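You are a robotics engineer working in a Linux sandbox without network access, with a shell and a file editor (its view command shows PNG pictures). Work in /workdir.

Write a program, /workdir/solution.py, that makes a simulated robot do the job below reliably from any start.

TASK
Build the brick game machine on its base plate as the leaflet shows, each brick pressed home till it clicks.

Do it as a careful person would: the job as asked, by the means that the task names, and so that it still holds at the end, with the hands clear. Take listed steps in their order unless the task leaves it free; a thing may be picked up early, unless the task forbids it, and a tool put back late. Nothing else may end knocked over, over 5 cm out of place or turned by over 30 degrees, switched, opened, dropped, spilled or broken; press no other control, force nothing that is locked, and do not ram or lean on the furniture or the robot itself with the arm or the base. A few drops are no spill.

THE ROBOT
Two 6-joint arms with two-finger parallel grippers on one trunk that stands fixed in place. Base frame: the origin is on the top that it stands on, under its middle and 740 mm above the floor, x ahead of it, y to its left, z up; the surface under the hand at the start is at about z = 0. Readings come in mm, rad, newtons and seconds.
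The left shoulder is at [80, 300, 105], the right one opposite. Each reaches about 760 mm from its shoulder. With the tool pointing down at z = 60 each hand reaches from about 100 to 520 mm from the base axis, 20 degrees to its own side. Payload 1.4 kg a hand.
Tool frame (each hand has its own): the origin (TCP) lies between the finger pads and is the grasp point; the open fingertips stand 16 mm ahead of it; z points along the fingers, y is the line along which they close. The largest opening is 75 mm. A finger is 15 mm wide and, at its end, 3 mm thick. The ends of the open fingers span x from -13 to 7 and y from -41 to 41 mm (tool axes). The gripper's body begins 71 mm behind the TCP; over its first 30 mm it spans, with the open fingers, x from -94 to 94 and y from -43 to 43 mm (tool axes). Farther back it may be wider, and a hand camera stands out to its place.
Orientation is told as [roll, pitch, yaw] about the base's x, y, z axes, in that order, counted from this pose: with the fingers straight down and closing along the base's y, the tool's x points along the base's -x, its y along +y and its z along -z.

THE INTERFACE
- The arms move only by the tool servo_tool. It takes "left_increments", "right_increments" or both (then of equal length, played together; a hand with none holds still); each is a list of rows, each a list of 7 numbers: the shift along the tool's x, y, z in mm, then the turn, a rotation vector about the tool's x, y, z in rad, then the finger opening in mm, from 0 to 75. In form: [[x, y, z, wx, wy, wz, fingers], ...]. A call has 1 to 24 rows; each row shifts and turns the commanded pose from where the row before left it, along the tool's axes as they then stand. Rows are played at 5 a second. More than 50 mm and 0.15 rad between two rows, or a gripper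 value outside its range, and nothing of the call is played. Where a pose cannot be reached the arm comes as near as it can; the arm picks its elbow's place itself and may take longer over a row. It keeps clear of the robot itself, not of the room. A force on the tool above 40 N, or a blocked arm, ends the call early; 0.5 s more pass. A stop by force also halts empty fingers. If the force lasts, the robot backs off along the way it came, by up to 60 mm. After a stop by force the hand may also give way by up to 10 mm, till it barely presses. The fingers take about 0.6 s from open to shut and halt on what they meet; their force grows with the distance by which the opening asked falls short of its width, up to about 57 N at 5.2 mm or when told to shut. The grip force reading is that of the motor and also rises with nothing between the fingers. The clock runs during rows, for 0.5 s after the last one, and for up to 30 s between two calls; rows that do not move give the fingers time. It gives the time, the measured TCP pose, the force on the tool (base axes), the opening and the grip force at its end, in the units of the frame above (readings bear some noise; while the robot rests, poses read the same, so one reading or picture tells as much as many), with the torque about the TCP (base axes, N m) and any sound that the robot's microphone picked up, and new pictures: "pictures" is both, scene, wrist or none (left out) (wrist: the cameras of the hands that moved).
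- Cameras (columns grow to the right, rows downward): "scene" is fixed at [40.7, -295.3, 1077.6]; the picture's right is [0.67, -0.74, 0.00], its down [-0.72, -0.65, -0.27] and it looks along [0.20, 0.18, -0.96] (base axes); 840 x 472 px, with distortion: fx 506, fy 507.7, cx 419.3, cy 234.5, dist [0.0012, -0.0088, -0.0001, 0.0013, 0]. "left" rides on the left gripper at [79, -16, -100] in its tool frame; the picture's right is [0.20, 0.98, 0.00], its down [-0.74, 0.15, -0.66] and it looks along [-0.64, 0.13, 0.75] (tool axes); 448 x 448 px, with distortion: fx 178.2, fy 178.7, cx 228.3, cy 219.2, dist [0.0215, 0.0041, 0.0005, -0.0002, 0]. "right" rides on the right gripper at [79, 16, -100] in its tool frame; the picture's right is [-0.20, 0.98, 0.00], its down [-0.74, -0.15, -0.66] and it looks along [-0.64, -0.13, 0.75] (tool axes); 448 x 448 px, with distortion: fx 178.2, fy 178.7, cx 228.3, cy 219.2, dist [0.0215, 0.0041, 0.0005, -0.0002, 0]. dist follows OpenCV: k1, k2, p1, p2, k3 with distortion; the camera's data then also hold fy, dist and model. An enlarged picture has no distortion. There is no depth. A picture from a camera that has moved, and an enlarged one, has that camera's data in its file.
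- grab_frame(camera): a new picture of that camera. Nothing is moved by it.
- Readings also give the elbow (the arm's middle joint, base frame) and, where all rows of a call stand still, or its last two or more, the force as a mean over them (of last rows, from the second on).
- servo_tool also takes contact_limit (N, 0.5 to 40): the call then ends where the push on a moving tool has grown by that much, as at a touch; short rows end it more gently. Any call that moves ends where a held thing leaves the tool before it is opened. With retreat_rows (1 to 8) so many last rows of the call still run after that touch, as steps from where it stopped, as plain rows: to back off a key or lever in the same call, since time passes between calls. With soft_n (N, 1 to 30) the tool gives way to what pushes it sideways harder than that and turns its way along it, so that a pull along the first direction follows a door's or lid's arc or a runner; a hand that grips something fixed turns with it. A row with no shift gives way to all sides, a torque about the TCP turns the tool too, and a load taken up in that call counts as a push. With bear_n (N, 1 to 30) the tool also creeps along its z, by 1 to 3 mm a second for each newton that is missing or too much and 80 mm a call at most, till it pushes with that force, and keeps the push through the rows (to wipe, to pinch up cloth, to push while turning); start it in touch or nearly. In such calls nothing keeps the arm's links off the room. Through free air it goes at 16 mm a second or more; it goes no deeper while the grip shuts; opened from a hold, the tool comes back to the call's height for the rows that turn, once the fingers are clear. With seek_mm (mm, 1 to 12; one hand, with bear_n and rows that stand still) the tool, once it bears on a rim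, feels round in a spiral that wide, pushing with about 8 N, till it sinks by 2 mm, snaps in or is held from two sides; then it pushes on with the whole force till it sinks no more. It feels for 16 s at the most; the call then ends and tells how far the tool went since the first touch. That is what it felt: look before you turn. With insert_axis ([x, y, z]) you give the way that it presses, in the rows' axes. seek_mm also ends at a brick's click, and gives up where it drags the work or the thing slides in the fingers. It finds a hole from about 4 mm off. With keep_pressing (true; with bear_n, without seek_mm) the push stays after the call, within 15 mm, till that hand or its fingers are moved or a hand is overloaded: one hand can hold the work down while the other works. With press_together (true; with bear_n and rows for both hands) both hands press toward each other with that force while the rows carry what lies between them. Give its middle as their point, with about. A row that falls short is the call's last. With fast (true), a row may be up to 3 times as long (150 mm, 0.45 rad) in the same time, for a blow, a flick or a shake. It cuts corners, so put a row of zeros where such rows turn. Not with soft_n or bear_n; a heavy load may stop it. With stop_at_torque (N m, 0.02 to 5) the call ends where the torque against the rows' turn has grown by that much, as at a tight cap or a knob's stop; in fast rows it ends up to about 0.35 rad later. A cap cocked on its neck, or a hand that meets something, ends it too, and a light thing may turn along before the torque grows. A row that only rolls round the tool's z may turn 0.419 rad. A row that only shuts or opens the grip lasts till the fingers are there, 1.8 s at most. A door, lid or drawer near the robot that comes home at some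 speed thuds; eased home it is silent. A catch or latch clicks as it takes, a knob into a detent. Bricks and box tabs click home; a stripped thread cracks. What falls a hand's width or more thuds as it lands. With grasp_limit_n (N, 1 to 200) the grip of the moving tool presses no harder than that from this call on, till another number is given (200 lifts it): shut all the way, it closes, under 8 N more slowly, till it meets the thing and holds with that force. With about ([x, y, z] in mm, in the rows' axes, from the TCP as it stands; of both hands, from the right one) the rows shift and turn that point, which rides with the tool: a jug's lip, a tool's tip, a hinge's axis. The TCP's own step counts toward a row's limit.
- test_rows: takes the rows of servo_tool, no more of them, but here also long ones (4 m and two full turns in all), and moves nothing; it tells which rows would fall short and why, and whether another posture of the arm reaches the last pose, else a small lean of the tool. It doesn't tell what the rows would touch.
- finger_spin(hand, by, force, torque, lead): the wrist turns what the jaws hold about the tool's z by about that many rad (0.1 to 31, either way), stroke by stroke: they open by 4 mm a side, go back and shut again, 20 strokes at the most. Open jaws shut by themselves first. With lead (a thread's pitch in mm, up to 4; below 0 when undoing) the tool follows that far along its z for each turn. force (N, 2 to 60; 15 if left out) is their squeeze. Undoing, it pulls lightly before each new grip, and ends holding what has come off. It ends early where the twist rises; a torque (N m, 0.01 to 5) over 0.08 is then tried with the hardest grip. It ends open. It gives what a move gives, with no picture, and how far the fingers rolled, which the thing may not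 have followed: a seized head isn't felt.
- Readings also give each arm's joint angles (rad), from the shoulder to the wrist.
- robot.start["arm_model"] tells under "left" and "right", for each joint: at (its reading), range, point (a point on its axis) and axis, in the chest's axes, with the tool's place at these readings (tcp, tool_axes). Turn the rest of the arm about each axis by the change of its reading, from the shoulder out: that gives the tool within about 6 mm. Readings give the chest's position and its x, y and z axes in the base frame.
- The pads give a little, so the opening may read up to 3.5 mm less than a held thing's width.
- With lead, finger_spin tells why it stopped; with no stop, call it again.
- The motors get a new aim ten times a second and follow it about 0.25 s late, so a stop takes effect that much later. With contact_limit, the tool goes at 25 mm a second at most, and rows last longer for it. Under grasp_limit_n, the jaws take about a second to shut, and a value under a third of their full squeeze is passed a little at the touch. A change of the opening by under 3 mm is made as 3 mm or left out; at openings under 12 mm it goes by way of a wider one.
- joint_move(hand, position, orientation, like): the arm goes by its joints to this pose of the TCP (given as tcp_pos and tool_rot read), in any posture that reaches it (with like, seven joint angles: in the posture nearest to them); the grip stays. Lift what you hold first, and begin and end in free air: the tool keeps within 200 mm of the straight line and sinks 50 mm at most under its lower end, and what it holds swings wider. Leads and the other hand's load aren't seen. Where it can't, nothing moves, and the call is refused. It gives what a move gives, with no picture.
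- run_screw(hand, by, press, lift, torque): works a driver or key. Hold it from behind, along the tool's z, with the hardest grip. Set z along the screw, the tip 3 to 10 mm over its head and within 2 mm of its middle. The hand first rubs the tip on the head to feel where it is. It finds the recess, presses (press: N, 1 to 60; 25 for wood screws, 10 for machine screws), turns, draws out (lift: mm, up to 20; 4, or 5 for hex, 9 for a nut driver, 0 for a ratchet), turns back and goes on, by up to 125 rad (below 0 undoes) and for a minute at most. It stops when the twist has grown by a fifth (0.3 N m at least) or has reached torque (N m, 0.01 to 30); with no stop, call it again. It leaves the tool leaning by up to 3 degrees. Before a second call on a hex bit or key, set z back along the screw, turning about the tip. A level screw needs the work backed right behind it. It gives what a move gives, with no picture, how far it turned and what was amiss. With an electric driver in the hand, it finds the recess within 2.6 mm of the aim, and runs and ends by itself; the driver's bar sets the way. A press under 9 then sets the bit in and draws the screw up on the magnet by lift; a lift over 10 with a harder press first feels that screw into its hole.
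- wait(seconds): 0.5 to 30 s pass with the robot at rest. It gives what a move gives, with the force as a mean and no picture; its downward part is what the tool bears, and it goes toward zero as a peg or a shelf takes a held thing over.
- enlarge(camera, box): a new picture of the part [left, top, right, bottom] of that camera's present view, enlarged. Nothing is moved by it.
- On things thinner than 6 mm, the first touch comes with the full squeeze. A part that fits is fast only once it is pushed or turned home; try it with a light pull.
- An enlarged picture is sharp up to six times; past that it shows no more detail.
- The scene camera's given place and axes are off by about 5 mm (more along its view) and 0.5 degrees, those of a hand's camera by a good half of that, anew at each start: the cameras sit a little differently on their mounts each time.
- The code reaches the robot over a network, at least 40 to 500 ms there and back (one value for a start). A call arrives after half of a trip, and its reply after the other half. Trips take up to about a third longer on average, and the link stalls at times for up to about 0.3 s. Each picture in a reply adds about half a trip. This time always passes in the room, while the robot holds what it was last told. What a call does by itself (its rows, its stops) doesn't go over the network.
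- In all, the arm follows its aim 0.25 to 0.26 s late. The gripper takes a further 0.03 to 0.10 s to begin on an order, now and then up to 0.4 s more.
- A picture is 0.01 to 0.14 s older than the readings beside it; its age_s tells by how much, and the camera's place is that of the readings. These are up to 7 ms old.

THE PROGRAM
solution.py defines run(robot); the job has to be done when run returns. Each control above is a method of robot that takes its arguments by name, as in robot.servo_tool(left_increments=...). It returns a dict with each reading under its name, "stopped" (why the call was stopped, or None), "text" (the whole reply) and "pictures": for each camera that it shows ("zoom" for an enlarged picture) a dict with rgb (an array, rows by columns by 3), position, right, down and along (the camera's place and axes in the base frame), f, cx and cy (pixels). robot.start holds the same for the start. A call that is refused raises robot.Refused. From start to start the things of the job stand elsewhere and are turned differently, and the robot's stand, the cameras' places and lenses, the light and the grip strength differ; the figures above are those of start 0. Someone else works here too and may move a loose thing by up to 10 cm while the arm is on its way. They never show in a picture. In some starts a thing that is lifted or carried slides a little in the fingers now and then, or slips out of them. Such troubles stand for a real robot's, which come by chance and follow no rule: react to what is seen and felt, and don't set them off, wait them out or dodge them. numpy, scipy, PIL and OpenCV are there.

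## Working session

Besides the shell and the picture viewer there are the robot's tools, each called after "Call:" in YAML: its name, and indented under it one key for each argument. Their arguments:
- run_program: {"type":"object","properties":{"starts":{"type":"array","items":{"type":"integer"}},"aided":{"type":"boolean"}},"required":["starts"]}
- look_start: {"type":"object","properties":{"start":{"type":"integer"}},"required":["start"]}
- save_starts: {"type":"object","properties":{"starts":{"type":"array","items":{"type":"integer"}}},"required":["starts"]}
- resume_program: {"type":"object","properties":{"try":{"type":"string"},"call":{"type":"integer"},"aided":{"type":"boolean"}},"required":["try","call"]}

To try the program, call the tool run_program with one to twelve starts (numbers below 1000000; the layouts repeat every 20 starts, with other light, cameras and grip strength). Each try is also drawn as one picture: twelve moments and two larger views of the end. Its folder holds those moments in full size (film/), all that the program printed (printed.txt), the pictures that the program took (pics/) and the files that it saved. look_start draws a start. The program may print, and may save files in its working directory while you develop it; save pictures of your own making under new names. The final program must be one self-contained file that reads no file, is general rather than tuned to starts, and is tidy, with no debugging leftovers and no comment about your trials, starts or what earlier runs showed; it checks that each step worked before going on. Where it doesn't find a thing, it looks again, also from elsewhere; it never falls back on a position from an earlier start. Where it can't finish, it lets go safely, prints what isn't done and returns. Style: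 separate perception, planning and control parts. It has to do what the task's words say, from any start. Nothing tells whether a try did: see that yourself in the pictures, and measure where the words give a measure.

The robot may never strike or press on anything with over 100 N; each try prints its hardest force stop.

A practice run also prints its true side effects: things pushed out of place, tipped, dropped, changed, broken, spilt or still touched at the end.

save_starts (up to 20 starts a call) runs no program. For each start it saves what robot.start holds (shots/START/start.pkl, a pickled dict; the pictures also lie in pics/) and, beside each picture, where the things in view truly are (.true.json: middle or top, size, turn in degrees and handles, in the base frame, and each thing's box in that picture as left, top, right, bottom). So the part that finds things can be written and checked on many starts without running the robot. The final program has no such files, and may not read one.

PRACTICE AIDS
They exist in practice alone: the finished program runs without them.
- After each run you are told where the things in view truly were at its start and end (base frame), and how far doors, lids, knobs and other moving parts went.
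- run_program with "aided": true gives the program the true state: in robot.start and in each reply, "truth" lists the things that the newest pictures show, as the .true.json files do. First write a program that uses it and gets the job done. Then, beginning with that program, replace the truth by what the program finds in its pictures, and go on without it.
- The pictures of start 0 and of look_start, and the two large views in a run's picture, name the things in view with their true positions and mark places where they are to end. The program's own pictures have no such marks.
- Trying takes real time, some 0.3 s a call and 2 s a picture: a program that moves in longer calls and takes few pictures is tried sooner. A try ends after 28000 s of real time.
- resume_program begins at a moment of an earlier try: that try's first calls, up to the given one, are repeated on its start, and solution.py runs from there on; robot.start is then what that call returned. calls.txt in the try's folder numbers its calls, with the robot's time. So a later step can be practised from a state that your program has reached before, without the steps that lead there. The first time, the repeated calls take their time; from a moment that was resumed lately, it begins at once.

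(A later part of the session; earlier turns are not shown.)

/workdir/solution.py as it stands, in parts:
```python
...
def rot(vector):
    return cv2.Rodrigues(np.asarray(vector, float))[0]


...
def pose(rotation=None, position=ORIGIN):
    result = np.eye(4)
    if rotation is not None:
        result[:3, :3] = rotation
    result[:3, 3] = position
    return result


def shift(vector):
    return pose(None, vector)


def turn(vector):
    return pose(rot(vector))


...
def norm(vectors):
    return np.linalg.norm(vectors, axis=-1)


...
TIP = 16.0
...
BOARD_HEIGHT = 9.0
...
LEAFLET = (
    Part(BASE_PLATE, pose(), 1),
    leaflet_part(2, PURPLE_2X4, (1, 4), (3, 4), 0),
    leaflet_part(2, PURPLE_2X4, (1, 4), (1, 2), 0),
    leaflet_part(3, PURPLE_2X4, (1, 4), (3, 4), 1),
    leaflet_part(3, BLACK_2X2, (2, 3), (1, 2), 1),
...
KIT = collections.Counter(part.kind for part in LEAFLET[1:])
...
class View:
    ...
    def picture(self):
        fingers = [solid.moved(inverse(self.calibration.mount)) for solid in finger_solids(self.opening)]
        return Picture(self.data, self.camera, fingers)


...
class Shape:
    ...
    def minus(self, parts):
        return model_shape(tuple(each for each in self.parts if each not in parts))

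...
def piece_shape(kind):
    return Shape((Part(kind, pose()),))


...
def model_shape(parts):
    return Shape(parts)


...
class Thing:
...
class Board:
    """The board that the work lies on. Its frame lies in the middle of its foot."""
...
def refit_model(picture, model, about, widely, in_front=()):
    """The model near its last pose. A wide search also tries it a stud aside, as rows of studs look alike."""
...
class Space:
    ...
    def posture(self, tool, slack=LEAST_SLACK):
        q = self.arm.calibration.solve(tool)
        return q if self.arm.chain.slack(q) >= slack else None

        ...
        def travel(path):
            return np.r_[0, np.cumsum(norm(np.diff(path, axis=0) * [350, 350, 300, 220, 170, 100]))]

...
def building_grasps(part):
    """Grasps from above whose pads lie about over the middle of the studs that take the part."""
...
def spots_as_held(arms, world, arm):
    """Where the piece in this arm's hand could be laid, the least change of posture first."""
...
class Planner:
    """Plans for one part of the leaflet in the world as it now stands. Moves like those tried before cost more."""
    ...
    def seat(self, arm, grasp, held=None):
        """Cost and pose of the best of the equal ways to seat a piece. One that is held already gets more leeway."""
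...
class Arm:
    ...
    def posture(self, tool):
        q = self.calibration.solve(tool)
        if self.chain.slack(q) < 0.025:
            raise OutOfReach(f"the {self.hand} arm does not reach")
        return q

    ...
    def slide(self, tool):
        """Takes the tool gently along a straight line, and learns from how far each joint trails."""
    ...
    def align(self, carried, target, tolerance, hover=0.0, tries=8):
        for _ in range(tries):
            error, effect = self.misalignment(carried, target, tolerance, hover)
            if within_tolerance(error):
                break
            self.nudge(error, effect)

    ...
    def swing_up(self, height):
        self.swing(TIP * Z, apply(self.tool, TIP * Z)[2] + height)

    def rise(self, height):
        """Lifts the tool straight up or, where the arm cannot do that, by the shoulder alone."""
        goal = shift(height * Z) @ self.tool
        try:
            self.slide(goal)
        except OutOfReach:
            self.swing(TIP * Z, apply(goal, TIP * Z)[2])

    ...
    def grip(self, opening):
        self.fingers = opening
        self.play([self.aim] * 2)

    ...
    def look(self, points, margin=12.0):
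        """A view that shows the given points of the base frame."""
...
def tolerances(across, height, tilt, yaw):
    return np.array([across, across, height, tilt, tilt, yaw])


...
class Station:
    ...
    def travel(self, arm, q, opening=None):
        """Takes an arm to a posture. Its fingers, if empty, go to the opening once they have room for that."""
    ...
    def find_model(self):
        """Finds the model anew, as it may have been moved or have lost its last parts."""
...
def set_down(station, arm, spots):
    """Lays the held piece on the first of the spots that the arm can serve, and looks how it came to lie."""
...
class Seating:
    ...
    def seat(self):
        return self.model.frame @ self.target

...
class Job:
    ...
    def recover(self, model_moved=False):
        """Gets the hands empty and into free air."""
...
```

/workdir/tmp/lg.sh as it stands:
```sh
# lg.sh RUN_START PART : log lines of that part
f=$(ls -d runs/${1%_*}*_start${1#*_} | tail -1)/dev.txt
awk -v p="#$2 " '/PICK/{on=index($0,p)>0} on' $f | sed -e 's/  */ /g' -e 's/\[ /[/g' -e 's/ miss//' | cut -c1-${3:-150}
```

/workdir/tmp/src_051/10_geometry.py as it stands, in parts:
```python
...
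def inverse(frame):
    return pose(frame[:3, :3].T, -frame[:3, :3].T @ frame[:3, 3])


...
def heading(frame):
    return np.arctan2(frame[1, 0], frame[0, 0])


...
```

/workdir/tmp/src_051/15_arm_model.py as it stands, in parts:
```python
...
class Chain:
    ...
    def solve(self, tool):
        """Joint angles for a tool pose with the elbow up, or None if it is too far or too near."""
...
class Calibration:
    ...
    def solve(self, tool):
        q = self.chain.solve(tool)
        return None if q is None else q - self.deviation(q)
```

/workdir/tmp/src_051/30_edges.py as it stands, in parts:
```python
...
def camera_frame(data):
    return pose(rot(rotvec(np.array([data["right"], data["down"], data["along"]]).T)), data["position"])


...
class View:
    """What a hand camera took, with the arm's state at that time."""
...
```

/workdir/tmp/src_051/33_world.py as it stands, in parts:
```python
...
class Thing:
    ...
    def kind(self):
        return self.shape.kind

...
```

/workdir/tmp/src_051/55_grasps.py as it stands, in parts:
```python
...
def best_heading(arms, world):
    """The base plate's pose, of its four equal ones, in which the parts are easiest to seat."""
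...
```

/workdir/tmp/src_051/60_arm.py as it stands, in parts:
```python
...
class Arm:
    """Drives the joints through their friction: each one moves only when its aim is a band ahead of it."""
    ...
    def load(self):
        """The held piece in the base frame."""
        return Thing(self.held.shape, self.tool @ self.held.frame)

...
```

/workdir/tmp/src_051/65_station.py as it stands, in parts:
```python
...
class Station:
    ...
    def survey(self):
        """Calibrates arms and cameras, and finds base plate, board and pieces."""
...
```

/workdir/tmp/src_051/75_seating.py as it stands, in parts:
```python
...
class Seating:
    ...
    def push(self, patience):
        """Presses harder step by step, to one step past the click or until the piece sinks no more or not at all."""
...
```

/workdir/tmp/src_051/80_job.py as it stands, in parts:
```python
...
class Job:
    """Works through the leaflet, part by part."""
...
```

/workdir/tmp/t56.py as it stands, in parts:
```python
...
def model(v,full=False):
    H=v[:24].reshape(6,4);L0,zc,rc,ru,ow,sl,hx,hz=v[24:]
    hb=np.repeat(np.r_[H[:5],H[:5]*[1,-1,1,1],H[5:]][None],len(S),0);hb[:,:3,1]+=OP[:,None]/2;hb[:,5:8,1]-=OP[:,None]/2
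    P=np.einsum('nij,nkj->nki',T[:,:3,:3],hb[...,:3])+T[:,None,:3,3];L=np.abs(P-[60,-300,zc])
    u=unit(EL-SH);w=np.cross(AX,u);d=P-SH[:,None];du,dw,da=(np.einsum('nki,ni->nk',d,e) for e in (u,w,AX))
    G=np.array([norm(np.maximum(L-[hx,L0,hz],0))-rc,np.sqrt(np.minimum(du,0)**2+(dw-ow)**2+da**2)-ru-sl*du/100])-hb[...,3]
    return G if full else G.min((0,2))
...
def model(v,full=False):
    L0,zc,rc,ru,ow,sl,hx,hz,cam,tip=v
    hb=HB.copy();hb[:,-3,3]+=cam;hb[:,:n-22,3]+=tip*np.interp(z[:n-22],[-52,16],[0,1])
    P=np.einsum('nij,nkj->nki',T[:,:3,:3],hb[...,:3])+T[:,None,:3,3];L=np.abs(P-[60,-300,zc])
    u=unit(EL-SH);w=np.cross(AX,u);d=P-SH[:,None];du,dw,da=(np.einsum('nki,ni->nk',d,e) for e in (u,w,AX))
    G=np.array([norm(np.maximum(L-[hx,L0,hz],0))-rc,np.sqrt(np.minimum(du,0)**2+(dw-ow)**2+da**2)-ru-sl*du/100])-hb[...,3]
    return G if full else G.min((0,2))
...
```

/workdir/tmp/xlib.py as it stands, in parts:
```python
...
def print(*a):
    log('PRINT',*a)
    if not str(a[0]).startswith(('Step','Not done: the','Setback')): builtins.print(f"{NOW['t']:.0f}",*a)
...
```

```bash
cd /workdir && cat runs/051_start804/pics/006_zoom.json; cat > tmp/cs.py <<'E'
import sys,glob,json,cv2,numpy as np
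run=sys.argv[1];lo,hi=int(sys.argv[2]),int(sys.argv[3]);gap=int(sys.argv[4]) if len(sys.argv)>4 else 4
d=f'/workdir/runs/{run}'
calls=[int(l.split()[0]) for l in open(d+'/calls.txt') if 'enlarge' in l]
fs=sorted(glob.glob(d+'/pics/*_zoom.png'),key=lambda f:int(f.split('/')[-1].split('_')[0]))
assert len(fs)==len(calls)
ims=[]
for i,(c,f) in enumerate(zip(calls,fs)):
    if lo<=c<=hi and (i+1==len(calls) or calls[i+1]-c>=gap):
        im=cv2.resize(cv2.imread(f),(140,140),interpolation=cv2.INTER_AREA);cv2.putText(im,str(c),(2,14),0,.5,(255,255,255),1,cv2.LINE_AA);ims.append(im)
print(len(ims))
while len(ims)%10: ims.append(ims[0]*0)
cv2.imwrite('/workdir/tmp/a.png',np.vstack([np.hstack(ims[i:i+10]) for i in range(0,len(ims),10)]))
E
python3 tmp/cs.py 051_start804 1000 1800 6
```

```text
{"position": [250.5, 242.9, 213.9], "right": [-0.2011, 0.9795, -0.0104], "down": [0.7254, 0.156, 0.6704], "along": [0.6584, 0.1273, -0.7419], "f": 469.2, "cx": 228.5, "cy": 236.2, "age_s": 0.04}38
```

View /workdir/tmp/a.png

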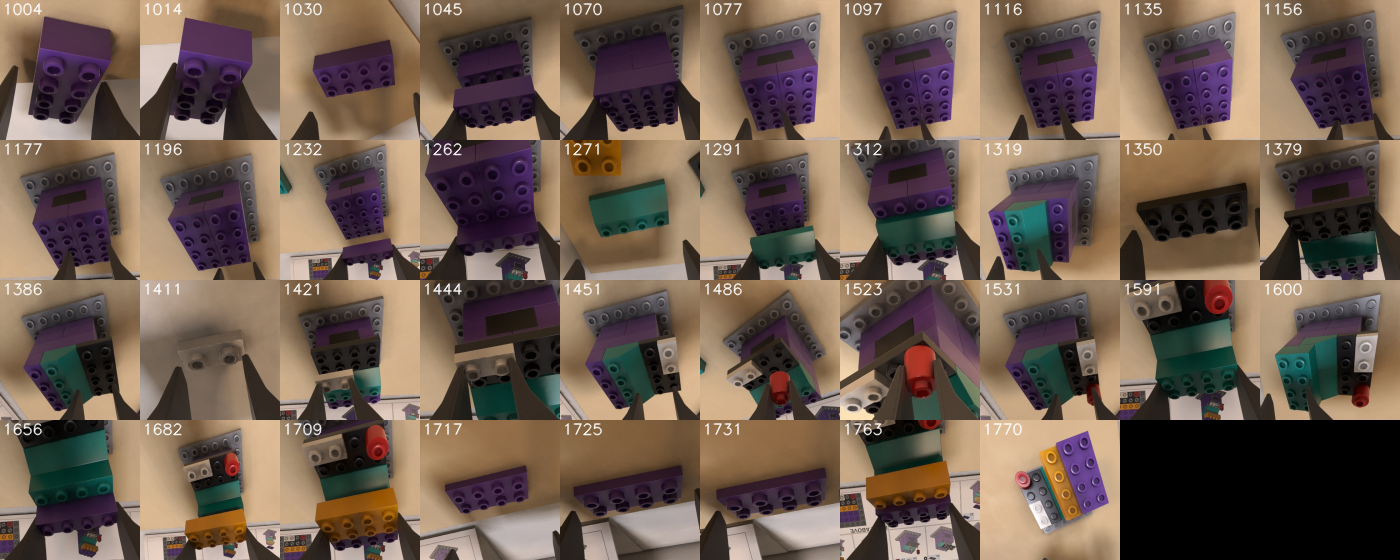

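```bash
cd /workdir && python3 tmp/cs.py 051_start812 560 1500 6 && cp tmp/a.png tmp/b.png && python3 tmp/cs.py 051_start813 330 1500 7
```

```text
34
47
```

View /workdir/tmp/b.png

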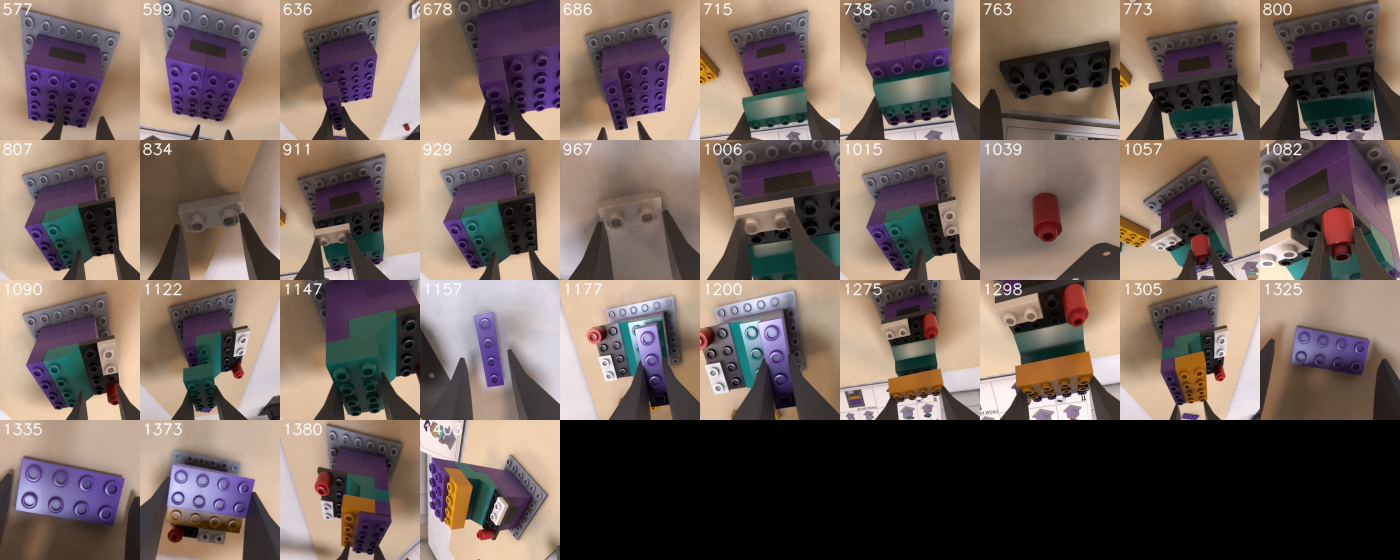

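View /workdir/tmp/a.png

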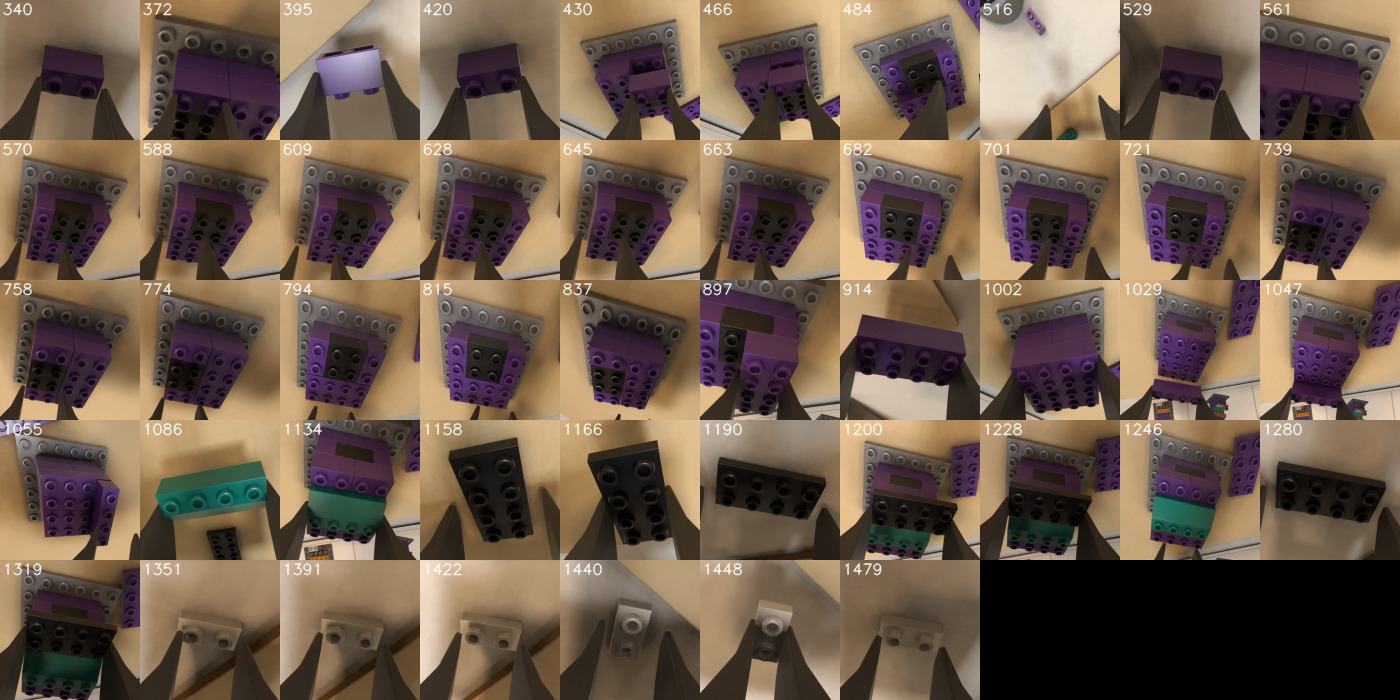

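```bash
cd /workdir && sed -n 126,245p src/60_arm.py; grep -n "class View" -B1 -A28 src/*.py | cut -d- -f3- | head -40; cat src/36_calibrate.py | sed -n 6,68p
```

```text
        return self.play(aims + aims[-1:] * 2) or np.abs(self.q - path[-1]).max() < 0.06

    def slide(self, tool):
        """Takes the tool gently along a straight line, and learns from how far each joint trails."""
        start, step = self.tool, twist_between(self.tool, tool)
        shares = np.linspace(0, 1, int(norm(step[:3]) / 25) + 2)[1:]
        path = [self.q] + [self.posture(twisted(start, step * share)) for share in shares]
        changes = np.diff(path, axis=0)
        self.push = np.where(np.abs(changes[-1]) > 0.004, np.sign(changes[-1]), self.push)
        self.play([self.q + 0.9 * self.lead(changes[0])])
        aims = [q + self.lead(change) for q, change in zip(path[1:], changes)]
        if self.play(aims + aims[-1:], 12.0):
            entries = (changes[-1] > 0).astype(int), range(6)
            trail = np.clip(np.sign(changes[-1]) * (self.aim - self.q), 0.2 * self.BAND, 1.9 * self.BAND)
            self.bands[entries] += 0.4 * (trail - self.bands[entries]) * (np.abs(changes[-1]) > 0.015)
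        elif norm(twist_between(self.tool, tool)[:3]) > 12:
            raise OutOfReach(f"the {self.hand} arm fell short of its aim")

    def misalignment(self, carried, target, tolerance, hover=0.0):
        """How far a frame that rides on the tool is from its target, and how the joints change that, in tolerances.

        With a hover, the frame is to wait that high, where the shoulder alone will bring it down onto the target.
        """
        now, jacobian = self.tool @ carried, self.chain.jacobian(self.q, carried[:3, 3])
        error = np.r_[target[:3, 3] - now[:3, 3], rotvec(target[:3, :3] @ now[:3, :3].T)]
        landing = np.eye(6)
        if hover:
            landing[[0, 1, 3, 4, 5], 2] = -jacobian[[0, 1, 3, 4, 5], 1] / jacobian[2, 1]
        return (landing @ error + hover * np.eye(6)[2]) / tolerance, landing @ jacobian / tolerance[:, None]

    def nudge(self, error, effect):
        """Mends a misalignment by a brief pulse on those joints that add the least scatter."""
        def plan(joints):
            change = np.zeros(6)
            change[list(joints)] = np.linalg.lstsq(effect[:, joints], error, rcond=None)[0]
            left, scatter = error - effect @ change, np.hypot(self.PULSE_SCATTER, 0.25 * change) * (change != 0)
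            return not within_tolerance(left, 0.8), left @ left + ((effect * scatter) ** 2).sum(), change

        choices = (joints for count in range(1, 7) for joints in itertools.combinations(range(6), count))
        change = min(map(plan, choices), key=lambda option: option[:2])[2]
        start, way, size = self.q, np.sign(change), np.abs(change)
        entries = (way > 0).astype(int), range(6)
        pulse = self.bands[entries] + self.stiction[entries] + np.minimum(size / self.PULSE_GAIN, size + 0.009)
        self.push = np.where(way != 0, way, self.push)
        if self.play([start + way * pulse, start + change], 49.0):
            lacking = way * (start + change - self.q) / self.PULSE_GAIN
            self.stiction[entries] += np.clip(lacking * 0.7 / (1 + size / 0.01), -0.005, 0.005)
            self.stiction = np.clip(self.stiction, self.STICTION - 0.012, self.STICTION + 0.016)

    def align(self, carried, target, tolerance, hover=0.0, tries=8):
        for _ in range(tries):
            error, effect = self.misalignment(carried, target, tolerance, hover)
            if within_tolerance(error):
                break
            self.nudge(error, effect)

    def swing(self, point, height, gently=False):
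        """Brings a point of the tool to a height by the shoulder, while friction holds the other joints."""
        start, slope = self.q, self.chain.jacobian(self.q, point)[2, 1]
        way = self.push[1] = 1 if apply(self.tool, point)[2] > height else -1
        for extra in (0, 0.004) if gently else (0, 0.005, 0.01):
            to_go = (height - apply(self.tool, point)[2]) / slope
            if extra and way * to_go * -slope < 1.0:
                break
            taut = self.q[1] - start[1] + way * (self.bands[int(way > 0), 1] + extra)
            self.play(start + np.outer(taut + np.linspace(0, to_go, 3), self.SHOULDER), 12.0)

    def swing_up(self, height):
        self.swing(TIP * Z, apply(self.tool, TIP * Z)[2] + height)

    def rise(self, height):
        """Lifts the tool straight up or, where the arm cannot do that, by the shoulder alone."""
        goal = shift(height * Z) @ self.tool
        try:
            self.slide(goal)
        except OutOfReach:
            self.swing(TIP * Z, apply(goal, TIP * Z)[2])

    def press(self, point, force):
        """Presses a point of the tool straight down, and stays a while to hear what that does."""
        aim = pressing_aim(self.chain, self.q, point, force - 1.5 * (1 - self.SHOULDER)) + self.lead(self.SHOULDER)
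        self.play([*np.linspace(self.aim, aim, 4)[1:], *[aim] * 4])

    def relax(self):
        self.play(np.linspace(self.aim, self.q + 0.7 * self.lead(-self.SHOULDER), 3)[1:])

    def grip(self, opening):
        self.fingers = opening
        self.play([self.aim] * 2)

    def take(self, area):
        """A view of an area of the hand's picture, once the arm is at rest."""
        for _ in range(3):
            data = self.robot.enlarge(camera=self.hand, box=list(area))["pictures"]["zoom"]
            view = View(data, self.calibration, self.q, self.push.copy(), self.opening)
            moved = twist_between(self.chain.forward(self.q) @ self.given_mount, camera_frame(data))
            if norm(moved[:3]) < 2 and norm(moved[3:]) < 0.013:
                break
            self.play([self.aim])
        return view

    def look(self, points, margin=12.0):
        """A view that shows the given points of the base frame."""
        seen = apply(inverse(self.tool @ self.calibration.mount), points)
        flat = seen[:, :2] / np.maximum(seen[:, 2:], 30)
        flat *= 1 + self.lens["dist"][0] * (flat ** 2).sum(1, keepdims=True)
        size = np.array(self.lens["rgb"].shape[1::-1])
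        pixels = np.clip(flat * self.lens["f"] + [self.lens["cx"], self.lens["cy"]], 0, size)
        side = int(np.clip(np.ptp(pixels, axis=0).max() + 2 * margin, size.min() / 5, size.min()))
        left, top = np.clip((pixels.min(0) + pixels.max(0) - side) / 2, 0, size - side).astype(int).tolist()
        return self.take([left, top, left + side, top + side])


def tolerances(across, height, tilt, yaw):
    return np.array([across, across, height, tilt, tilt, yaw])


def within_tolerance(error, factor=1.0):
    return max(norm(error[:2]), abs(error[2]), norm(error[3:5]), abs(error[5])) < factor
@dataclass(eq=False)
src/30_edges.py:91:class View:
    """What a hand camera took, with the arm's state at that time."""
    data: dict
    calibration: Calibration
    q: np.ndarray
    push: np.ndarray
    opening: float

    @property
    def camera(self):
        return self.calibration.tool(self.q, self.push) @ self.calibration.mount

    def picture(self):
        fingers = [solid.moved(inverse(self.calibration.mount)) for solid in finger_solids(self.opening)]
        return Picture(self.data, self.camera, fingers)


def sample(image, pixels):
    pixels = pixels.astype(np.float32)
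    return cv2.remap(image, pixels[..., 0], pixels[..., 1], cv2.INTER_CUBIC, borderMode=cv2.BORDER_REPLICATE)


class Outline:
    """Points along the edges and stud rims of joined bodies; seams within one colour are left out."""

    def __init__(self, solids, colours, studs=np.zeros((0, 3)), hollow=None):
        self.solids = solids
        self.studs = studs[np.min([solid.distance(studs + Z) for solid in solids], 0) > 0]
        rows = []

def mount_from_fingertips(view):
    """The camera's true pose on the tool, and how well the fingertips were matched."""
    mount = view.calibration.mount
    fit = Fitter(view.picture(), Outline.of_fingertips(view.opening)).fit(
        inverse(mount), spread([3, 3, 7], 0.004, TIP * Z, mount[:3, :3]))
    return inverse(fit.frame), fit.score


class Sighting:
    """A thing in one view. It is kept in the camera's axes, so it follows a new calibration."""

    def __init__(self, view, thing):
        self.view, self.shape, self.score = view, thing.shape, thing.score
        self.seen = inverse(view.camera) @ thing.frame

    @property
    def thing(self):
        return Thing(self.shape, self.view.camera @ self.seen, self.score)


def group_sightings(sightings, reach):
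    """The sightings of each thing, the best one first."""
    groups = []
    for sighting in sorted(sightings, key=lambda sighting: -sighting.score):
        thing = sighting.thing
        match = min(groups, key=lambda group: norm(group[0].thing.centre - thing.centre), default=None)
        if match and match[0].thing.coincides(thing, reach) and all(s.view is not sighting.view for s in match):
            match.append(sighting)
        else:
            groups.append([sighting])
    return groups


def calibrate(calibrations, plate_sightings, groups=()):
    """Sets joint offsets and camera mounts so that all views agree on a level base plate and on the pieces' tops."""
    plate = plate_sightings[0].thing.frame
    plate = pose(rot(Z * heading(plate)), [*plate[:2, 3], BOARD_HEIGHT])
    quarters = [turn(Z * np.pi / 2 * np.round((heading(plate) - heading(s.thing.frame)) * 2 / np.pi))
                for s in plate_sightings]
    groups = [group for group in groups if len(group) > 1]
    views = {s.view for s in itertools.chain(plate_sightings, *groups)}

    def adopt(values):
        for calibration, own in zip(calibrations, values[3:].reshape(-1, 9)):
            calibration.adjust(own)
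        return twisted(plate, np.array([values[0], values[1], 0, 0, 0, values[2] / 100]))

    def misfit(values):
        level = adopt(values)
        cameras = {view: view.camera for view in views}
        errors = [twist_between(level, cameras[s.view] @ s.seen @ quarter) / np.repeat([0.7, 0.004], 3)
                  for s, quarter in zip(plate_sightings, quarters)]
        for group in groups:
            tops = np.array([apply(cameras[s.view] @ s.seen, s.shape.kind.height * Z) for s in group])
            rays = unit(tops - [cameras[s.view][:3, 3] for s in group])
            weights = (np.eye(3) - 0.8 * rays[:, None] * rays[..., None]).reshape(-1, 3) / 1.2
            weighted = np.einsum("ij,ij->i", weights, np.repeat(tops, 3, 0))
            errors.append(weights @ np.linalg.solve(weights.T @ weights, weights.T @ weighted) - weighted)
        return np.concatenate([*errors, values[3:]])

    values = least_squares(misfit, np.zeros(3 + 9 * len(calibrations)), method="lm", max_nfev=90).x
    return adopt(least_squares(misfit, values, loss="cauchy", f_scale=2.5, max_nfev=12).x)
```

```bash
cd /workdir && tail -22 runs/043_start519/solution.py | cut -c1-200; cat runs/043_start519/printed.txt | head
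```

```text
def _build(j):
    j.persist(j.prepare)
    w=j.world;part=LEAFLET[13]
    w.model.shape=model_shape(LEAFLET[:13])
    pl=Planner(j.arms,w,part)
    arm=j.arms[0] if j.arms[0].hand=='left' else j.arms[1]
    c,g=min(((pl.seat(arm,g),g) for g in building_grasps(part)),key=lambda o:o[0][0])
    piece=Thing(piece_shape(part.kind),w.model.frame@c[1],.8)
    j.station.travel(arm,arm.posture(shift(30*Z)@piece.frame@g.tool),g.opening)
    pic=arm.look(w.model.extremes).picture()
    w.model.frame=refit_model(pic,w.model,part.frame[:3,3],True).frame
    piece.frame=w.model.frame@c[1]
    close_in(arm,piece,g,w.model)
    pic=arm.look(piece.extremes,10).picture()
    m=refit_model(pic,w.model,part.frame[:3,3],False,[piece]);p=refit(pic,piece,spread(1,.02,piece.shape.centre),[])
    print('rel',twist_between(m.frame@c[1],p.frame)*DEG,m.score,p.score)
    arm.grip(0);print('grip',arm.opening,j.station.sounds)
    for _ in range(5):
        arm.swing_up(3);print('up',arm.tool[2,3],arm.force,j.station.sounds)
        arm.look(piece.extremes,20)
    raise KeyboardInterrupt
Job.build=_build
1868 rel [-1.01 -0.81  1.14  1.28 -0.11  0.08] 0.6173918641469777 0.6255253840156211
1871 grip 13.9 []
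1872 up 112.44785817058315 [ 5.5 -4.6 -0.3] ['pop']
1874 up 116.41664093225418 [ 4.  -3.2 -0.9] ['pop']
1876 up 121.22935406201094 [ 3.6 -3.7 -0.5] ['pop']
1877 up 124.03660102356548 [ 3.4 -3.9 -1.9] ['pop']
1879 up 128.1405789810676 [ 4.7 -4.   0. ] ['pop']
1879 LIMIT
built 12 t 1879 cpu 3
```

Call:
save_starts:
  starts: [804,812,813]

```text
shots/804: start.pkl, pics/000_scene.true.json, pics/000_right.true.json, pics/000_left.true.json
shots/812: start.pkl, pics/000_scene.true.json, pics/000_right.true.json, pics/000_left.true.json
shots/813: start.pkl, pics/000_scene.true.json, pics/000_right.true.json, pics/000_left.true.json
```

```bash
cd /workdir && cat > tmp/recal.py <<'E'
# redo the survey of a run without dev log from its saved pictures -> tmp/cal_START.pkl
exec(open('/workdir/tmp/dev.py').read())
import json
run_=sys.argv[1];s=run_.split('start')[1];d=f'/workdir/runs/{run_}'
class Fake:
    start=pickle.load(open(f'/workdir/shots/{s}/start.pkl','rb'))
    class Refused(Exception):pass
fs=iter(sorted(glob.glob(d+'/pics/*_zoom.png'),key=lambda f:int(f.split('/')[-1].split('_')[0])))
def follow(a,path):
    ch=np.diff([a.q,*path],axis=0);a.push=np.where(np.abs(ch[-1])>.004,np.sign(ch[-1]),a.push);a.q=np.array(path[-1]);return True
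def take(a,area):
    f=next(fs);data=json.load(open(f[:-3]+'json'));data['rgb']=cv2.imread(f)[...,::-1].copy()
    q=a.chain.solve(camera_frame(data)@inverse(a.given_mount));off=np.abs(q-a.q).max()
    if off>.08:print('off',f[-14:],a.hand,round(off,2))
    a.q=q;return View(data,a.calibration,q,a.push.copy(),a.opening)
Arm.follow,Arm.take,Arm.reset_aim=follow,take,lambda a:None
j=Job(Fake);j.station.survey();w=j.world
print(s,[a.calibration.offsets*1e3 for a in j.arms],w.model.frame[:3,3],heading(w.model.frame),len(w.pieces))
w.model.frame=best_heading(j.arms,w);print(np.degrees(heading(w.model.frame)))
pickle.dump(dict(start=Fake.start,arms=[dict(given_mount=a.given_mount,mount=a.calibration.mount,offsets=a.calibration.offsets) for a in j.arms],board=w.board.frame,model=(w.model.frame,1),pieces=[(p.kind.name,p.frame) for p in w.pieces]),open(f'/workdir/tmp/cal_{s}.pkl','wb'))
E
for s in 804 812 813; do python3 tmp/recal.py 051_start$s 2>&1 | tail -6 & done; wait; grep -n "enlarge\|joint_move" runs/051_start813/calls.txt | awk -F'[: ]' '$1>830 && $1<870{printf "%s:%s ",$1,$5}'; echo; grep -n "enlarge\|joint_move" runs/051_start804/calls.txt | awk -F'[: ]' '$1>1190 && $1<1225{printf "%s:%s ",$1,$5}'; echo;  grep -n "enlarge\|joint_move" runs/051_start812/calls.txt | awk -F'[: ]' '$1>440 && $1<630{printf "%s ",$1}'; grep -n "def seat" -A28 src/55_grasps.py
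```

```text
off s/081_zoom.png left 1.21
off s/091_zoom.png right 0.81
off s/094_zoom.png right 1.05
off s/096_zoom.png right 0.94
812 [array([-39.06,   7.76, -18.58,  59.2 ,  -8.23, -18.3 ]), array([ 36.95, -10.18, -10.17, -37.45,  20.96,  17.36])] [338.38 -75.69   9.  ] 0.04864286708358346 16
-87.21296901269484
813 [array([ 27.07, -11.8 ,  -6.87, -21.89,  10.92,  -5.94]), array([-24.21,  -7.41,   4.22,  40.16,   3.85,  -0.75])] [397.6   32.01   9.  ] 0.9900640467072218 17
-123.273508676033
804 [array([-36.24,  -1.41, -17.83,  -9.88,  -1.72,   9.46]), array([ 27.68,  -6.62, -22.02, -83.43,   5.26,  11.17])] [ 402.77 -211.03    9.  ] 0.21736883379357955 17
-77.54568322594724
837:enlarge 859:enlarge 861:enlarge 866:enlarge 868:enlarge 
1196:enlarge 1216:enlarge 1218:enlarge 1223:enlarge 
441 445 447 453 455 457 459 461 463 465 468 470 472 474 483 504 522 541 559 577 599 618 620 625 215:    def seat(self, arm, grasp, held=None):
216-        """Cost and pose of the best of the equal ways to seat a piece. One that is held already gets more leeway."""
217-        lenient, tool_in_piece = (1, inverse(held.frame)) if held else (0, grasp.tool)
218-        slack = LEAST_SLACK - 0.03 * lenient
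219-        space, load = self.exact[arm], engaged_studs(self.part).mean(0)
220-        best = np.inf, None
221-        for target in equal_poses(self.kind, self.part.frame):
222-            tool, to_tool = self.world.model.frame @ target @ tool_in_piece, inverse(target @ tool_in_piece)
223-            point, edges = apply(to_tool @ self.part.frame, load), apply(to_tool, self.edges)
224-            off_load = abs((apply(tool, point) - apply(tool, (TIP - 4) * Z)) @ np.cross(Z, tool[:3, 1]))
225-            q = space.posture(tool, slack)
226-            if off_load > 6.5 or q is None or space.posture(shift(30 * Z) @ tool, slack) is None:
227-                continue
228-            # The pads give, so the shut fingers would come down on a neighbour that is flush with the gripped faces.
229-            edge_gap = finger_edge_gap(edges[np.abs(np.abs(edges[:, 1]) - grasp.width / 2) < 2]) + 1.5 * lenient
230-            aim, gap = pressing_aim(arm.chain, q, point, HARDEST_PRESS), space.clearance(q, grasp.release)
231-            if arm.chain.slack(aim) > slack - 0.04 and gap > -0.9 * lenient and edge_gap > 0.8:
232-                strain = (norm(arm.chain.jacobian(q, point)[2, 3:]) / 60) ** 2 + off_load / 4 + 0.15 / arm.chain.slack(q)
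233-                to_eye = to_tool[:3, :3].T @ unit(arm.calibration.mount[:3, 3] - point)
234-                poor_view = 30 * max(0, 0.55 - to_eye[2]) + 5 * max(0, -to_eye @ self.open_side)
235-                cramped = 2 / (1 + gap) + 4 / (1 + edge_gap)
236-                best = min(best, (strain + poor_view + cramped, target), key=lambda option: option[0])
237-        return best
238-
239-    def _building_cost(self, arm, grasp):
240-        return self.seat(arm, grasp)[0] + 3 * grasp.on_studs + (grasp.width > 40)
241-
242-    def _handicap(self, arm, grasp, frame):
243-        likeness = [(0.4 + 0.6 * np.exp(-(wrap(move.grasp.pitch - grasp.pitch) / 0.3) ** 2))
```

```bash
cd /workdir && cat > tmp/pry.py <<'E'
import pickle,traceback
np.set_printoptions(precision=1,suppress=True,linewidth=200)
class Proxy:
    def __init__(s,r,S): s.r=r;s.start={**r.start,'pictures':S['start']['pictures']}
    def __getattr__(s,n): return getattr(s.r,n)
def pry(j,k,remove):
    w,st,part=j.world,j.station,LEAFLET[k];full=w.model.shape
    w.model.shape=full.minus([part]);pl=Planner(j.arms,w,part)
    (c,target),g,arm=min(((pl.seat(a,g),g,a) for a in j.arms for g in building_grasps(part)),key=lambda o:o[0][0]+3*o[1].on_studs)
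    piece=Thing(piece_shape(part.kind),w.model.frame@target,.8);rest=w.model.shape;w.model.shape=full
    st.travel(arm,arm.posture(shift(35*Z)@piece.frame@g.tool),g.width+10)
    tips=shift(TIP*Z)
    for h in (22,10,3,-1):
        w.model.frame=refit_model(arm.look(w.model.extremes).picture(),w.model,part.frame[:3,3],True).frame
        tool=shift(h*Z)@w.model.frame@target@g.tool
        if h>0:arm.slide(tool)
        arm.align(tips,tool@tips,tolerances(1,1,.02,.02),0,5)
    arm.grip(0);out=f'#{k} {arm.hand} studs {g.on_studs} w {g.width:.0f} grip {arm.opening} {st.sounds}:';st.sounds.clear()
    tool=arm.tool
    for a in np.arange(.02,.23,.02):
        arm.slide(tool@tips@turn(X*a)@inverse(tips))
        if st.sounds: out+=f' {a:.2f} {st.sounds} F{norm(arm.force):.0f}'
        done=bool(st.sounds) and not remove;st.sounds.clear()
        if done:break
    arm.look(w.model.extremes)
    if remove:
        arm.swing_up(15);arm.rise(25);arm.look(w.model.extremes);w.model.shape=rest
        arm.held,arm.grasp=Thing(piece.shape,inverse(g.tool),.8),g
        out+=f' lifted {st.sounds} {arm.opening}';set_down(st,arm,spots_as_held(j.arms,w,arm))
    else:
        arm.slide(shift(Z)@tool);arm.grip(g.width+10);arm.swing_up(8);arm.rise(25)
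    print(out,'after',st.sounds);st.sounds.clear()
def run(robot):
    S=pickle.load(open(f'/workdir/tmp/cal_{START}.pkl','rb'));j=Job(Proxy(robot,S));w=j.world
    for a,d in zip(j.arms,S['arms']):a.given_mount=d['given_mount'];a.calibration.mount=d['mount'];a.calibration.offsets=d['offsets'];a.fingers=a.opening
    w.board=Board(S['board']);w.model=Thing(model_shape(LEAFLET[:COUNT]),pose(rot(Z*heading(S['model'][0])),[*AT,BOARD_HEIGHT]));K={k.name:k for k in KIT}
    w.pieces=[Thing(piece_shape(K[n]),f,.8) for n,f in S['pieces']]
    j.station.find_model()
    for k,remove in TESTS:
        try:pry(j,k,remove)
        except Exception: print(k,traceback.format_exc()[-300:]);j.recover()
E
cp solution.py tmp/final_051.py; (cat src/[0-8]*.py tmp/pry.py; echo "START=813;COUNT=7;AT=(397,50);TESTS=[(6,False),(5,False),(4,False),(3,False)]") > solution.py
```

```text
(no output)
```

Call:
resume_program:
  try: "051_start813"
  call: 858

```text
start 813: the program ran to its end; ended at 1808 s after 152 calls; force stops 0; side effects: none; picture: runs/053_start813/film.png
truly, at the start (base frame, mm): grey base plate middle [399.0, 40.0, 14.0], turned -32.0 degrees; purple two-by-four brick middle [330.0, 429.0, 21.0], turned -58.0 degrees; purple two-by-four brick middle [394.0, 280.0, 21.0], turned 76.0 degrees; black two-by-two brick middle [325.0, 324.0, 21.0], turned -135.0 degrees; purple two-by-four brick middle [247.0, 432.0, 21.0], turned -155.0 degrees; purple one-by-two brick middle [215.0, -273.0, 17.0], turned -33.0 degrees; purple one-by-two brick middle [205.0, -91.0, 8.0], turned 59.0 degrees; purple two-by-four brick middle [485.0, 227.0, 21.0], turned -4.0 degrees; purple two-by-four brick middle [489.0, 410.0, 21.0], turned -135.0 degrees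; purple one-by-four brick middle [235.0, -338.0, 21.0], turned 79.0 degrees; teal two-by-four sloped brick middle [320.0, -214.0, 21.0], turned 0.0 degrees; black two-by-four building plate middle [432.0, -225.0, 14.0], turned 180.0 degrees; red round brick middle [309.0, 197.0, 21.0], turned 166.0 degrees; white one-by-two building plate middle [200.0, 160.0, 5.0], turned 30.0 degrees; teal two-by-four brick middle [321.0, -116.0, 21.0], turned 93.0 degrees; purple one-by-four brick middle [279.0, 153.0, 21.0], turned -22.0 degrees
truly, at the end (base frame, mm): grey base plate middle [418.0, 30.0, 14.0], turned -32.0 degrees; purple two-by-four brick middle [404.0, 38.0, 27.0], turned -122.0 degrees; purple two-by-four brick middle [431.0, 21.0, 27.0], turned -122.0 degrees; black two-by-two brick middle [404.0, 38.0, 46.0], turned -122.0 degrees; purple two-by-four brick middle [431.0, 21.0, 46.0], turned 58.0 degrees; purple one-by-two brick middle [417.0, 59.0, 46.0], turned -33.0 degrees; purple one-by-two brick middle [391.0, 18.0, 47.0], turned 147.0 degrees; purple two-by-four brick middle [485.0, 227.0, 21.0], turned -4.0 degrees; purple two-by-four brick middle [489.0, 410.0, 21.0], turned -135.0 degrees; purple one-by-four brick middle [235.0, -338.0, 21.0], turned 79.0 degrees; teal two-by-four sloped brick middle [320.0, -214.0, 21.0], turned 0.0 degrees; black two-by-four building plate middle [432.0, -225.0, 14.0], turned 179.0 degrees; red round brick middle [309.0, 197.0, 21.0], turned 166.0 degrees; white one-by-two building plate middle [200.0, 160.0, 5.0], turned 30.0 degrees; teal two-by-four brick middle [321.0, -116.0, 21.0], turned 93.0 degrees; purple one-by-four brick middle [279.0, 153.0, 21.0], turned -22.0 degrees
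#6 right studs True w 25 grip 24.5 []: 0.04 ['pop'] F14 after []
5  = [self.q] + [self.posture(twisted(start, step * share)) for share in shares]
                       ~~~~~~~~~~~~^^^^^^^^^^^^^^^^^^^^^^^^^^^^^^
  File "solution.py", line 1808, in posture
    raise OutOfReach(f"the {self.hand} arm does not reach")
<run_path>.OutOfReach: the left arm does not reach

4     piece=Thing(piece_shape(part.kind),w.model.frame@target,.8);rest=w.model.shape;w.model.shape=full
                                       ~~~~~~~~~~~~~^~~~~~~
ValueError: matmul: Input operand 1 does not have enough dimensions (has 0, gufunc core with signature (n?,k),(k,m?)->(n?,m?) requires 1)

#3 right studs False w 31 grip 0.0 []: after []
```

```bash
cd /workdir; (cat src/[0-8]*.py tmp/pry.py; echo "START=804;COUNT=9;AT=(405,-210);TESTS=[(8,True),(7,True),(6,False),(5,False)]") > solution.py
```

```text
(no output)
```

Call:
resume_program:
  try: "051_start804"
  call: 1215

```text
start 804: the program ran to its end; ended at 1779 s after 243 calls; force stops 0; side effects: none; picture: runs/054_start804/film.png
truly, at the start (base frame, mm): grey base plate middle [381.0, -220.0, 14.0], turned -79.0 degrees; purple two-by-four brick middle [344.0, 196.0, 17.0], turned -180.0 degrees; purple two-by-four brick middle [508.0, 108.0, 21.0], turned -21.0 degrees; black two-by-two brick middle [340.0, 131.0, 21.0], turned 77.0 degrees; purple two-by-four brick middle [457.0, 201.0, 18.0], turned 73.0 degrees; purple one-by-two brick middle [94.0, -429.0, 12.0], turned 9.0 degrees; purple one-by-two brick middle [135.0, -310.0, 12.0], turned 59.0 degrees; purple two-by-four brick middle [489.0, -247.0, 21.0], turned -84.0 degrees; purple two-by-four brick middle [363.0, -84.0, 21.0],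 turned 48.0 degrees; purple one-by-four brick middle [151.0, -543.0, 12.0], turned 91.0 degrees; teal two-by-four sloped brick middle [418.0, -545.0, 21.0], turned -175.0 degrees; black two-by-four building plate middle [383.0, -462.0, 14.0], turned 125.0 degrees; red round brick middle [113.0, -54.0, 12.0], turned 41.0 degrees; white one-by-two building plate middle [154.0, -9.0, 5.0], turned -173.0 degrees; teal two-by-four brick middle [359.0, -343.0, 21.0], turned 89.0 degrees; yellow two-by-four brick middle [347.0, -557.0, 21.0], turned -9.0 degrees
truly, at the end (base frame, mm): grey base plate middle [157.0, 128.0, 17.0], turned -32.0 degrees; purple two-by-four brick middle [169.0, 148.0, 44.0], turned -32.0 degrees; purple two-by-four brick middle [177.0, 130.0, 67.0], turned 58.0 degrees; black two-by-two brick middle [153.0, 121.0, 52.0], turned 58.0 degrees; purple two-by-four brick middle [150.0, 147.0, 67.0], turned -122.0 degrees; purple one-by-two brick middle [133.0, 134.0, 52.0], turned -122.0 degrees; purple one-by-two brick middle [173.0, 109.0, 52.0], turned 58.0 degrees; purple two-by-four brick middle [150.0, 117.0, 34.0], turned -32.0 degrees; purple one-by-four brick middle [151.0, -543.0, 12.0], turned 91.0 degrees; teal two-by-four sloped brick middle [418.0, -545.0, 21.0], turned -175.0 degrees; black two-by-four building plate middle [383.0, -462.0, 14.0], turned 125.0 degrees; red round brick middle [113.0, -54.0, 12.0], turned 41.0 degrees; white one-by-two building plate middle [154.0, -9.0, 5.0], turned -173.0 degrees; teal two-by-four brick middle [359.0, -343.0, 21.0], turned 89.0 degrees; purple one-by-four brick middle [108.0, 87.0, 12.0], turned -64.0 degrees; yellow two-by-four brick middle [347.0, -557.0, 21.0], turned -9.0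 degrees
#8 right studs False w 63 grip 62.8 []: lifted [] 62.8 after []
#7 right studs False w 31 grip 0.0 []: lifted [] 0.0 after []
#6 right studs True w 25 grip 0.0 []: after []
5 = [self.q] + [self.posture(twisted(start, step * share)) for share in shares]
                       ~~~~~~~~~~~~^^^^^^^^^^^^^^^^^^^^^^^^^^^^^^
  File "solution.py", line 1808, in posture
    raise OutOfReach(f"the {self.hand} arm does not reach")
<run_path>.OutOfReach: the right arm does not reach
```

```bash
cd /workdir && cp tmp/final_051.py solution.py; cat runs/0[34][0-9]_*/dev.txt 2>/dev/null | grep "HEARD" | sed -e 's/.*HEARD //' | sort | uniq -c | sort -rn | head -40; python3 tmp/sm.py 046_start610 | tr ' ' '\n' | grep "f!f!"
```

```text
    862 click | ['push', 'press']
    431 click | ['press_with_fingertips', 'press']
     51 click | ['press_with_fingertips', 'swing']
     20 click | ['let_go', 'relax']
     12 pop | ['push', 'press']
      9 pop | ['lower', 'swing']
      8 pop | ['press_with_fingertips', 'press']
      8 pop | ['nudge', '<lambda>']
      8 click | ['nudge', '<lambda>']
      7 pop, pop | ['push', 'press']
      5 pop | ['_go', 'follow']
      4 click | ['run', 'relax']
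      4 click | ['_go', 'follow']
      3 pop, pop | ['_go', 'follow']
      3 pop | ['press_with_fingertips', 'swing']
      3 pop | ['pick_up', 'grip']
      3 click | ['let_go', 'grip']
      2 pop, pop | ['press_with_fingertips', 'press']
      2 pop, click | ['push', 'press']
      2 pop, click | ['_go', 'follow']
      2 click, pop, pop, pop | ['_go', 'follow']
      2 click, pop | ['press_with_fingertips', 'press']
      2 click | ['lower', 'swing']
      1 thud | ['_go', 'follow']
      1 pop, pop, pop, pop, pop, pop | ['_go', 'follow']
      1 pop, pop, pop, pop, pop | ['_go', 'follow']
      1 pop, pop, pop, pop | ['_go', 'follow']
      1 pop, pop, pop, click, pop | ['press_with_fingertips', 'swing']
      1 pop, pop | ['set_down', 'swing']
      1 pop, pop | ['land', 'swing']
      1 pop, click, pop, click, thud | ['_go', 'follow']
      1 pop, click | ['press_with_fingertips', 'relax']
      1 pop, click | ['press_with_fingertips', 'press']
      1 pop | ['swing_up', 'swing']
      1 pop | ['set_down', 'swing']
      1 pop | ['let_go', 'grip']
      1 pop | ['free_hand', 'grip']
      1 click, pop | ['push', 'press']
      1 click, click, click, click | ['_go', 'follow']
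      1 click, click | ['push', 'press']
7L5ppppf!f!f!x3f!f!(insp)
```

```bash
cd /workdir && sh tmp/lg.sh 046_610 7 130 | grep " push \|SEATED" ; sh tmp/lg.sh 041_519 13 130 | grep " push \|SEATED" | tail -5; grep -l "'pick_up', 'grip'" runs/0[34]*/dev.txt; python3 tmp/sm.py 041_start504 | grep -o " 15R.*" | cut -c1-200; sh tmp/lg.sh 041_504 15 130 | grep " push \|SEATED\|HEARD\|FINGERTIP" | head -24
```

```text
[685 c518 v154] push 3.5 [0.05 -0.27 3.67 -0.37 0.22 -0.06] 0.76 0.71 F [-2.6 6.6 3.1] W [357.2 -137.1 52.5] [0.4 -0.8] d-0.1
[687 c520 v155] push 17.0 [-0.01 -0.19 2.72 -0.25 0.22 -0.09] 0.79 0.73 F [-1.6 2.2 17.2] W [355.2 -136. 49.5] [0.1 -1.4] d0.0
[689 c522 v156] push 22.0 [-0.06 -0.21 0.04 0.08 0.33 0.06] 0.76 0.75 F [-3.6 5.4 21.5] W [353.3 -134.5 47.5] [-0.3 -1.8] d-0.4
[692 c525 v158] push 0 [-0.08 -0.17 -0. -0.07 0.63 0.21] 0.80 0.75 F [-3.1 6.3 24.6] W [352.1 -133. 40.7] [-1.1 -2.3] d-0.2
[701 c532 v158] SEATED purple 2x4 brick
[1419 c1043 v292] push 3.5 [-0.21 0.06 2.6 -0.57 0.49 -2.19] 0.56 0.61 F [-3.9 5.1 1.4] W [336.1 41.9 79.4] [0.7 -0.6] d0.4
[1421 c1045 v293] push 5.0 [0.31 -0.79 0.61 -2.99 -0.8 -2.13] 0.50 0.61 F [-2.8 3.8 2.8] W [335.9 41.3 79.6] [0.6 -0.5] d1.7
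[1424 c1047 v294] push 6.5 [0.41 -0.52 0.24 -2.09 -0.9 -2.18] 0.48 0.60 F [-2. 3.2 5.4] W [335.4 41.3 79. ] [0.7 -0.6] d1.2
[1427 c1049 v295] push 8.0 [0.37 -0.69 0.26 -2.59 -0.81 -2.15] 0.48 0.60 F [-4.2 4.2 7.1] W [335.6 41.5 78.5] [0.7 -0.7] d1.6
[1435 c1055 v295] SEATED red round brick
runs/037_start309/dev.txt
runs/046_start613/dev.txt
runs/048_start710/dev.txt
 15R6pppXp{a part of model has come loose}f!f!f!f!f!f!(insp) 15R6pppCpp 16R4ppppCF 17R8ppCppf!f!f!(insp){noclick} T 2280
[1728 c1287 v332] push 3.5 [0.11 1.11 4.06 -0.12 -0. -0.37] 0.68 0.66 F [1.7 -1.2 5.4] W [432.2 -203.4 110.1] [-0.5 -0.2] d0.0
[1730 c1289 v333] push 9.0 [0.11 0.98 4.05 -0.36 0.11 -0.45] 0.66 0.68 F [-3.6 -0.4 7.3] W [431.9 -203.5 110.1] [-0.5 -0.3] d-0.0
[1733 c1291 v334] push 12.0 [0.1 1.02 4.05 -0.32 0.01 -0.31] 0.67 0.68 F [-2.4 -0.7 12.3] W [431.7 -203.6 110. ] [-0.4 -0.4] d-0.1
[1735 c1292 v334] HEARD pop | ['push', 'press']
[1735 c1293 v335] push 15.0 [0.11 1.03 4.07 -0.31 0.02 -0.33] 0.67 0.66 F [-4.4 -0.6 15.1] W [431.8 -203.7 109.9] [-0.4 -0.5] d-0.
[1795 c1332 v338] FINGERTIP teal 2x4 brick [0. 16. 106.] False
[1824 c1351 v339] FINGERTIP teal 2x4 brick [-16. 16. 106.] False
[1853 c1370 v340] FINGERTIP teal 2x4 brick [16. 16. 106.] False
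[1886 c1390 v341] FINGERTIP black 2x4 plate [-0. -24. 74.] False
[1914 c1410 v342] FINGERTIP black 2x4 plate [-16. -24. 74.] False
[1942 c1429 v343] FINGERTIP black 2x4 plate [16. -24. 74.] False
[1994 c1470 v356] push 3.5 [0.07 -0.04 3.22 -0.09 0.24 -0.18] 0.68 0.66 F [-1.8 0.1 3.1] W [434.4 -202.6 110.3] [-0.5 -0.2] d-0.1
[1997 c1472 v357] push 9.0 [0.08 -0.09 2.9 -0.3 0.31 -0.19] 0.67 0.67 F [-3.4 -0.3 9.1] W [433.7 -202.3 109.9] [-0.4 -0.4] d-0.0
[1999 c1474 v358] push 12.0 [0.06 -0.09 2.53 -0.33 0.19 -0.26] 0.66 0.66 F [-0.1 -0.6 12.9] W [433.8 -202.3 110. ] [-0.4 -0.4] d0.
[2002 c1475 v358] HEARD click | ['push', 'press']
[2002 c1476 v359] push 15.0 [0.08 -0.03 0.06 -0.72 0.21 -0.18] 0.67 0.67 F [-2.4 -1.2 14.5] W [433.8 -202.4 109.7] [-0.4 -0.5] d-0
[2004 c1478 v360] push 18.0 [0.05 -0.03 0.08 -0.67 0.21 -0.2 ] 0.66 0.67 F [-6.8 -0.1 17.7] W [434. -202.6 109.6] [-0.4 -0.6] d-0.
[2011 c1483 v360] SEATED purple 1x4 brick
```

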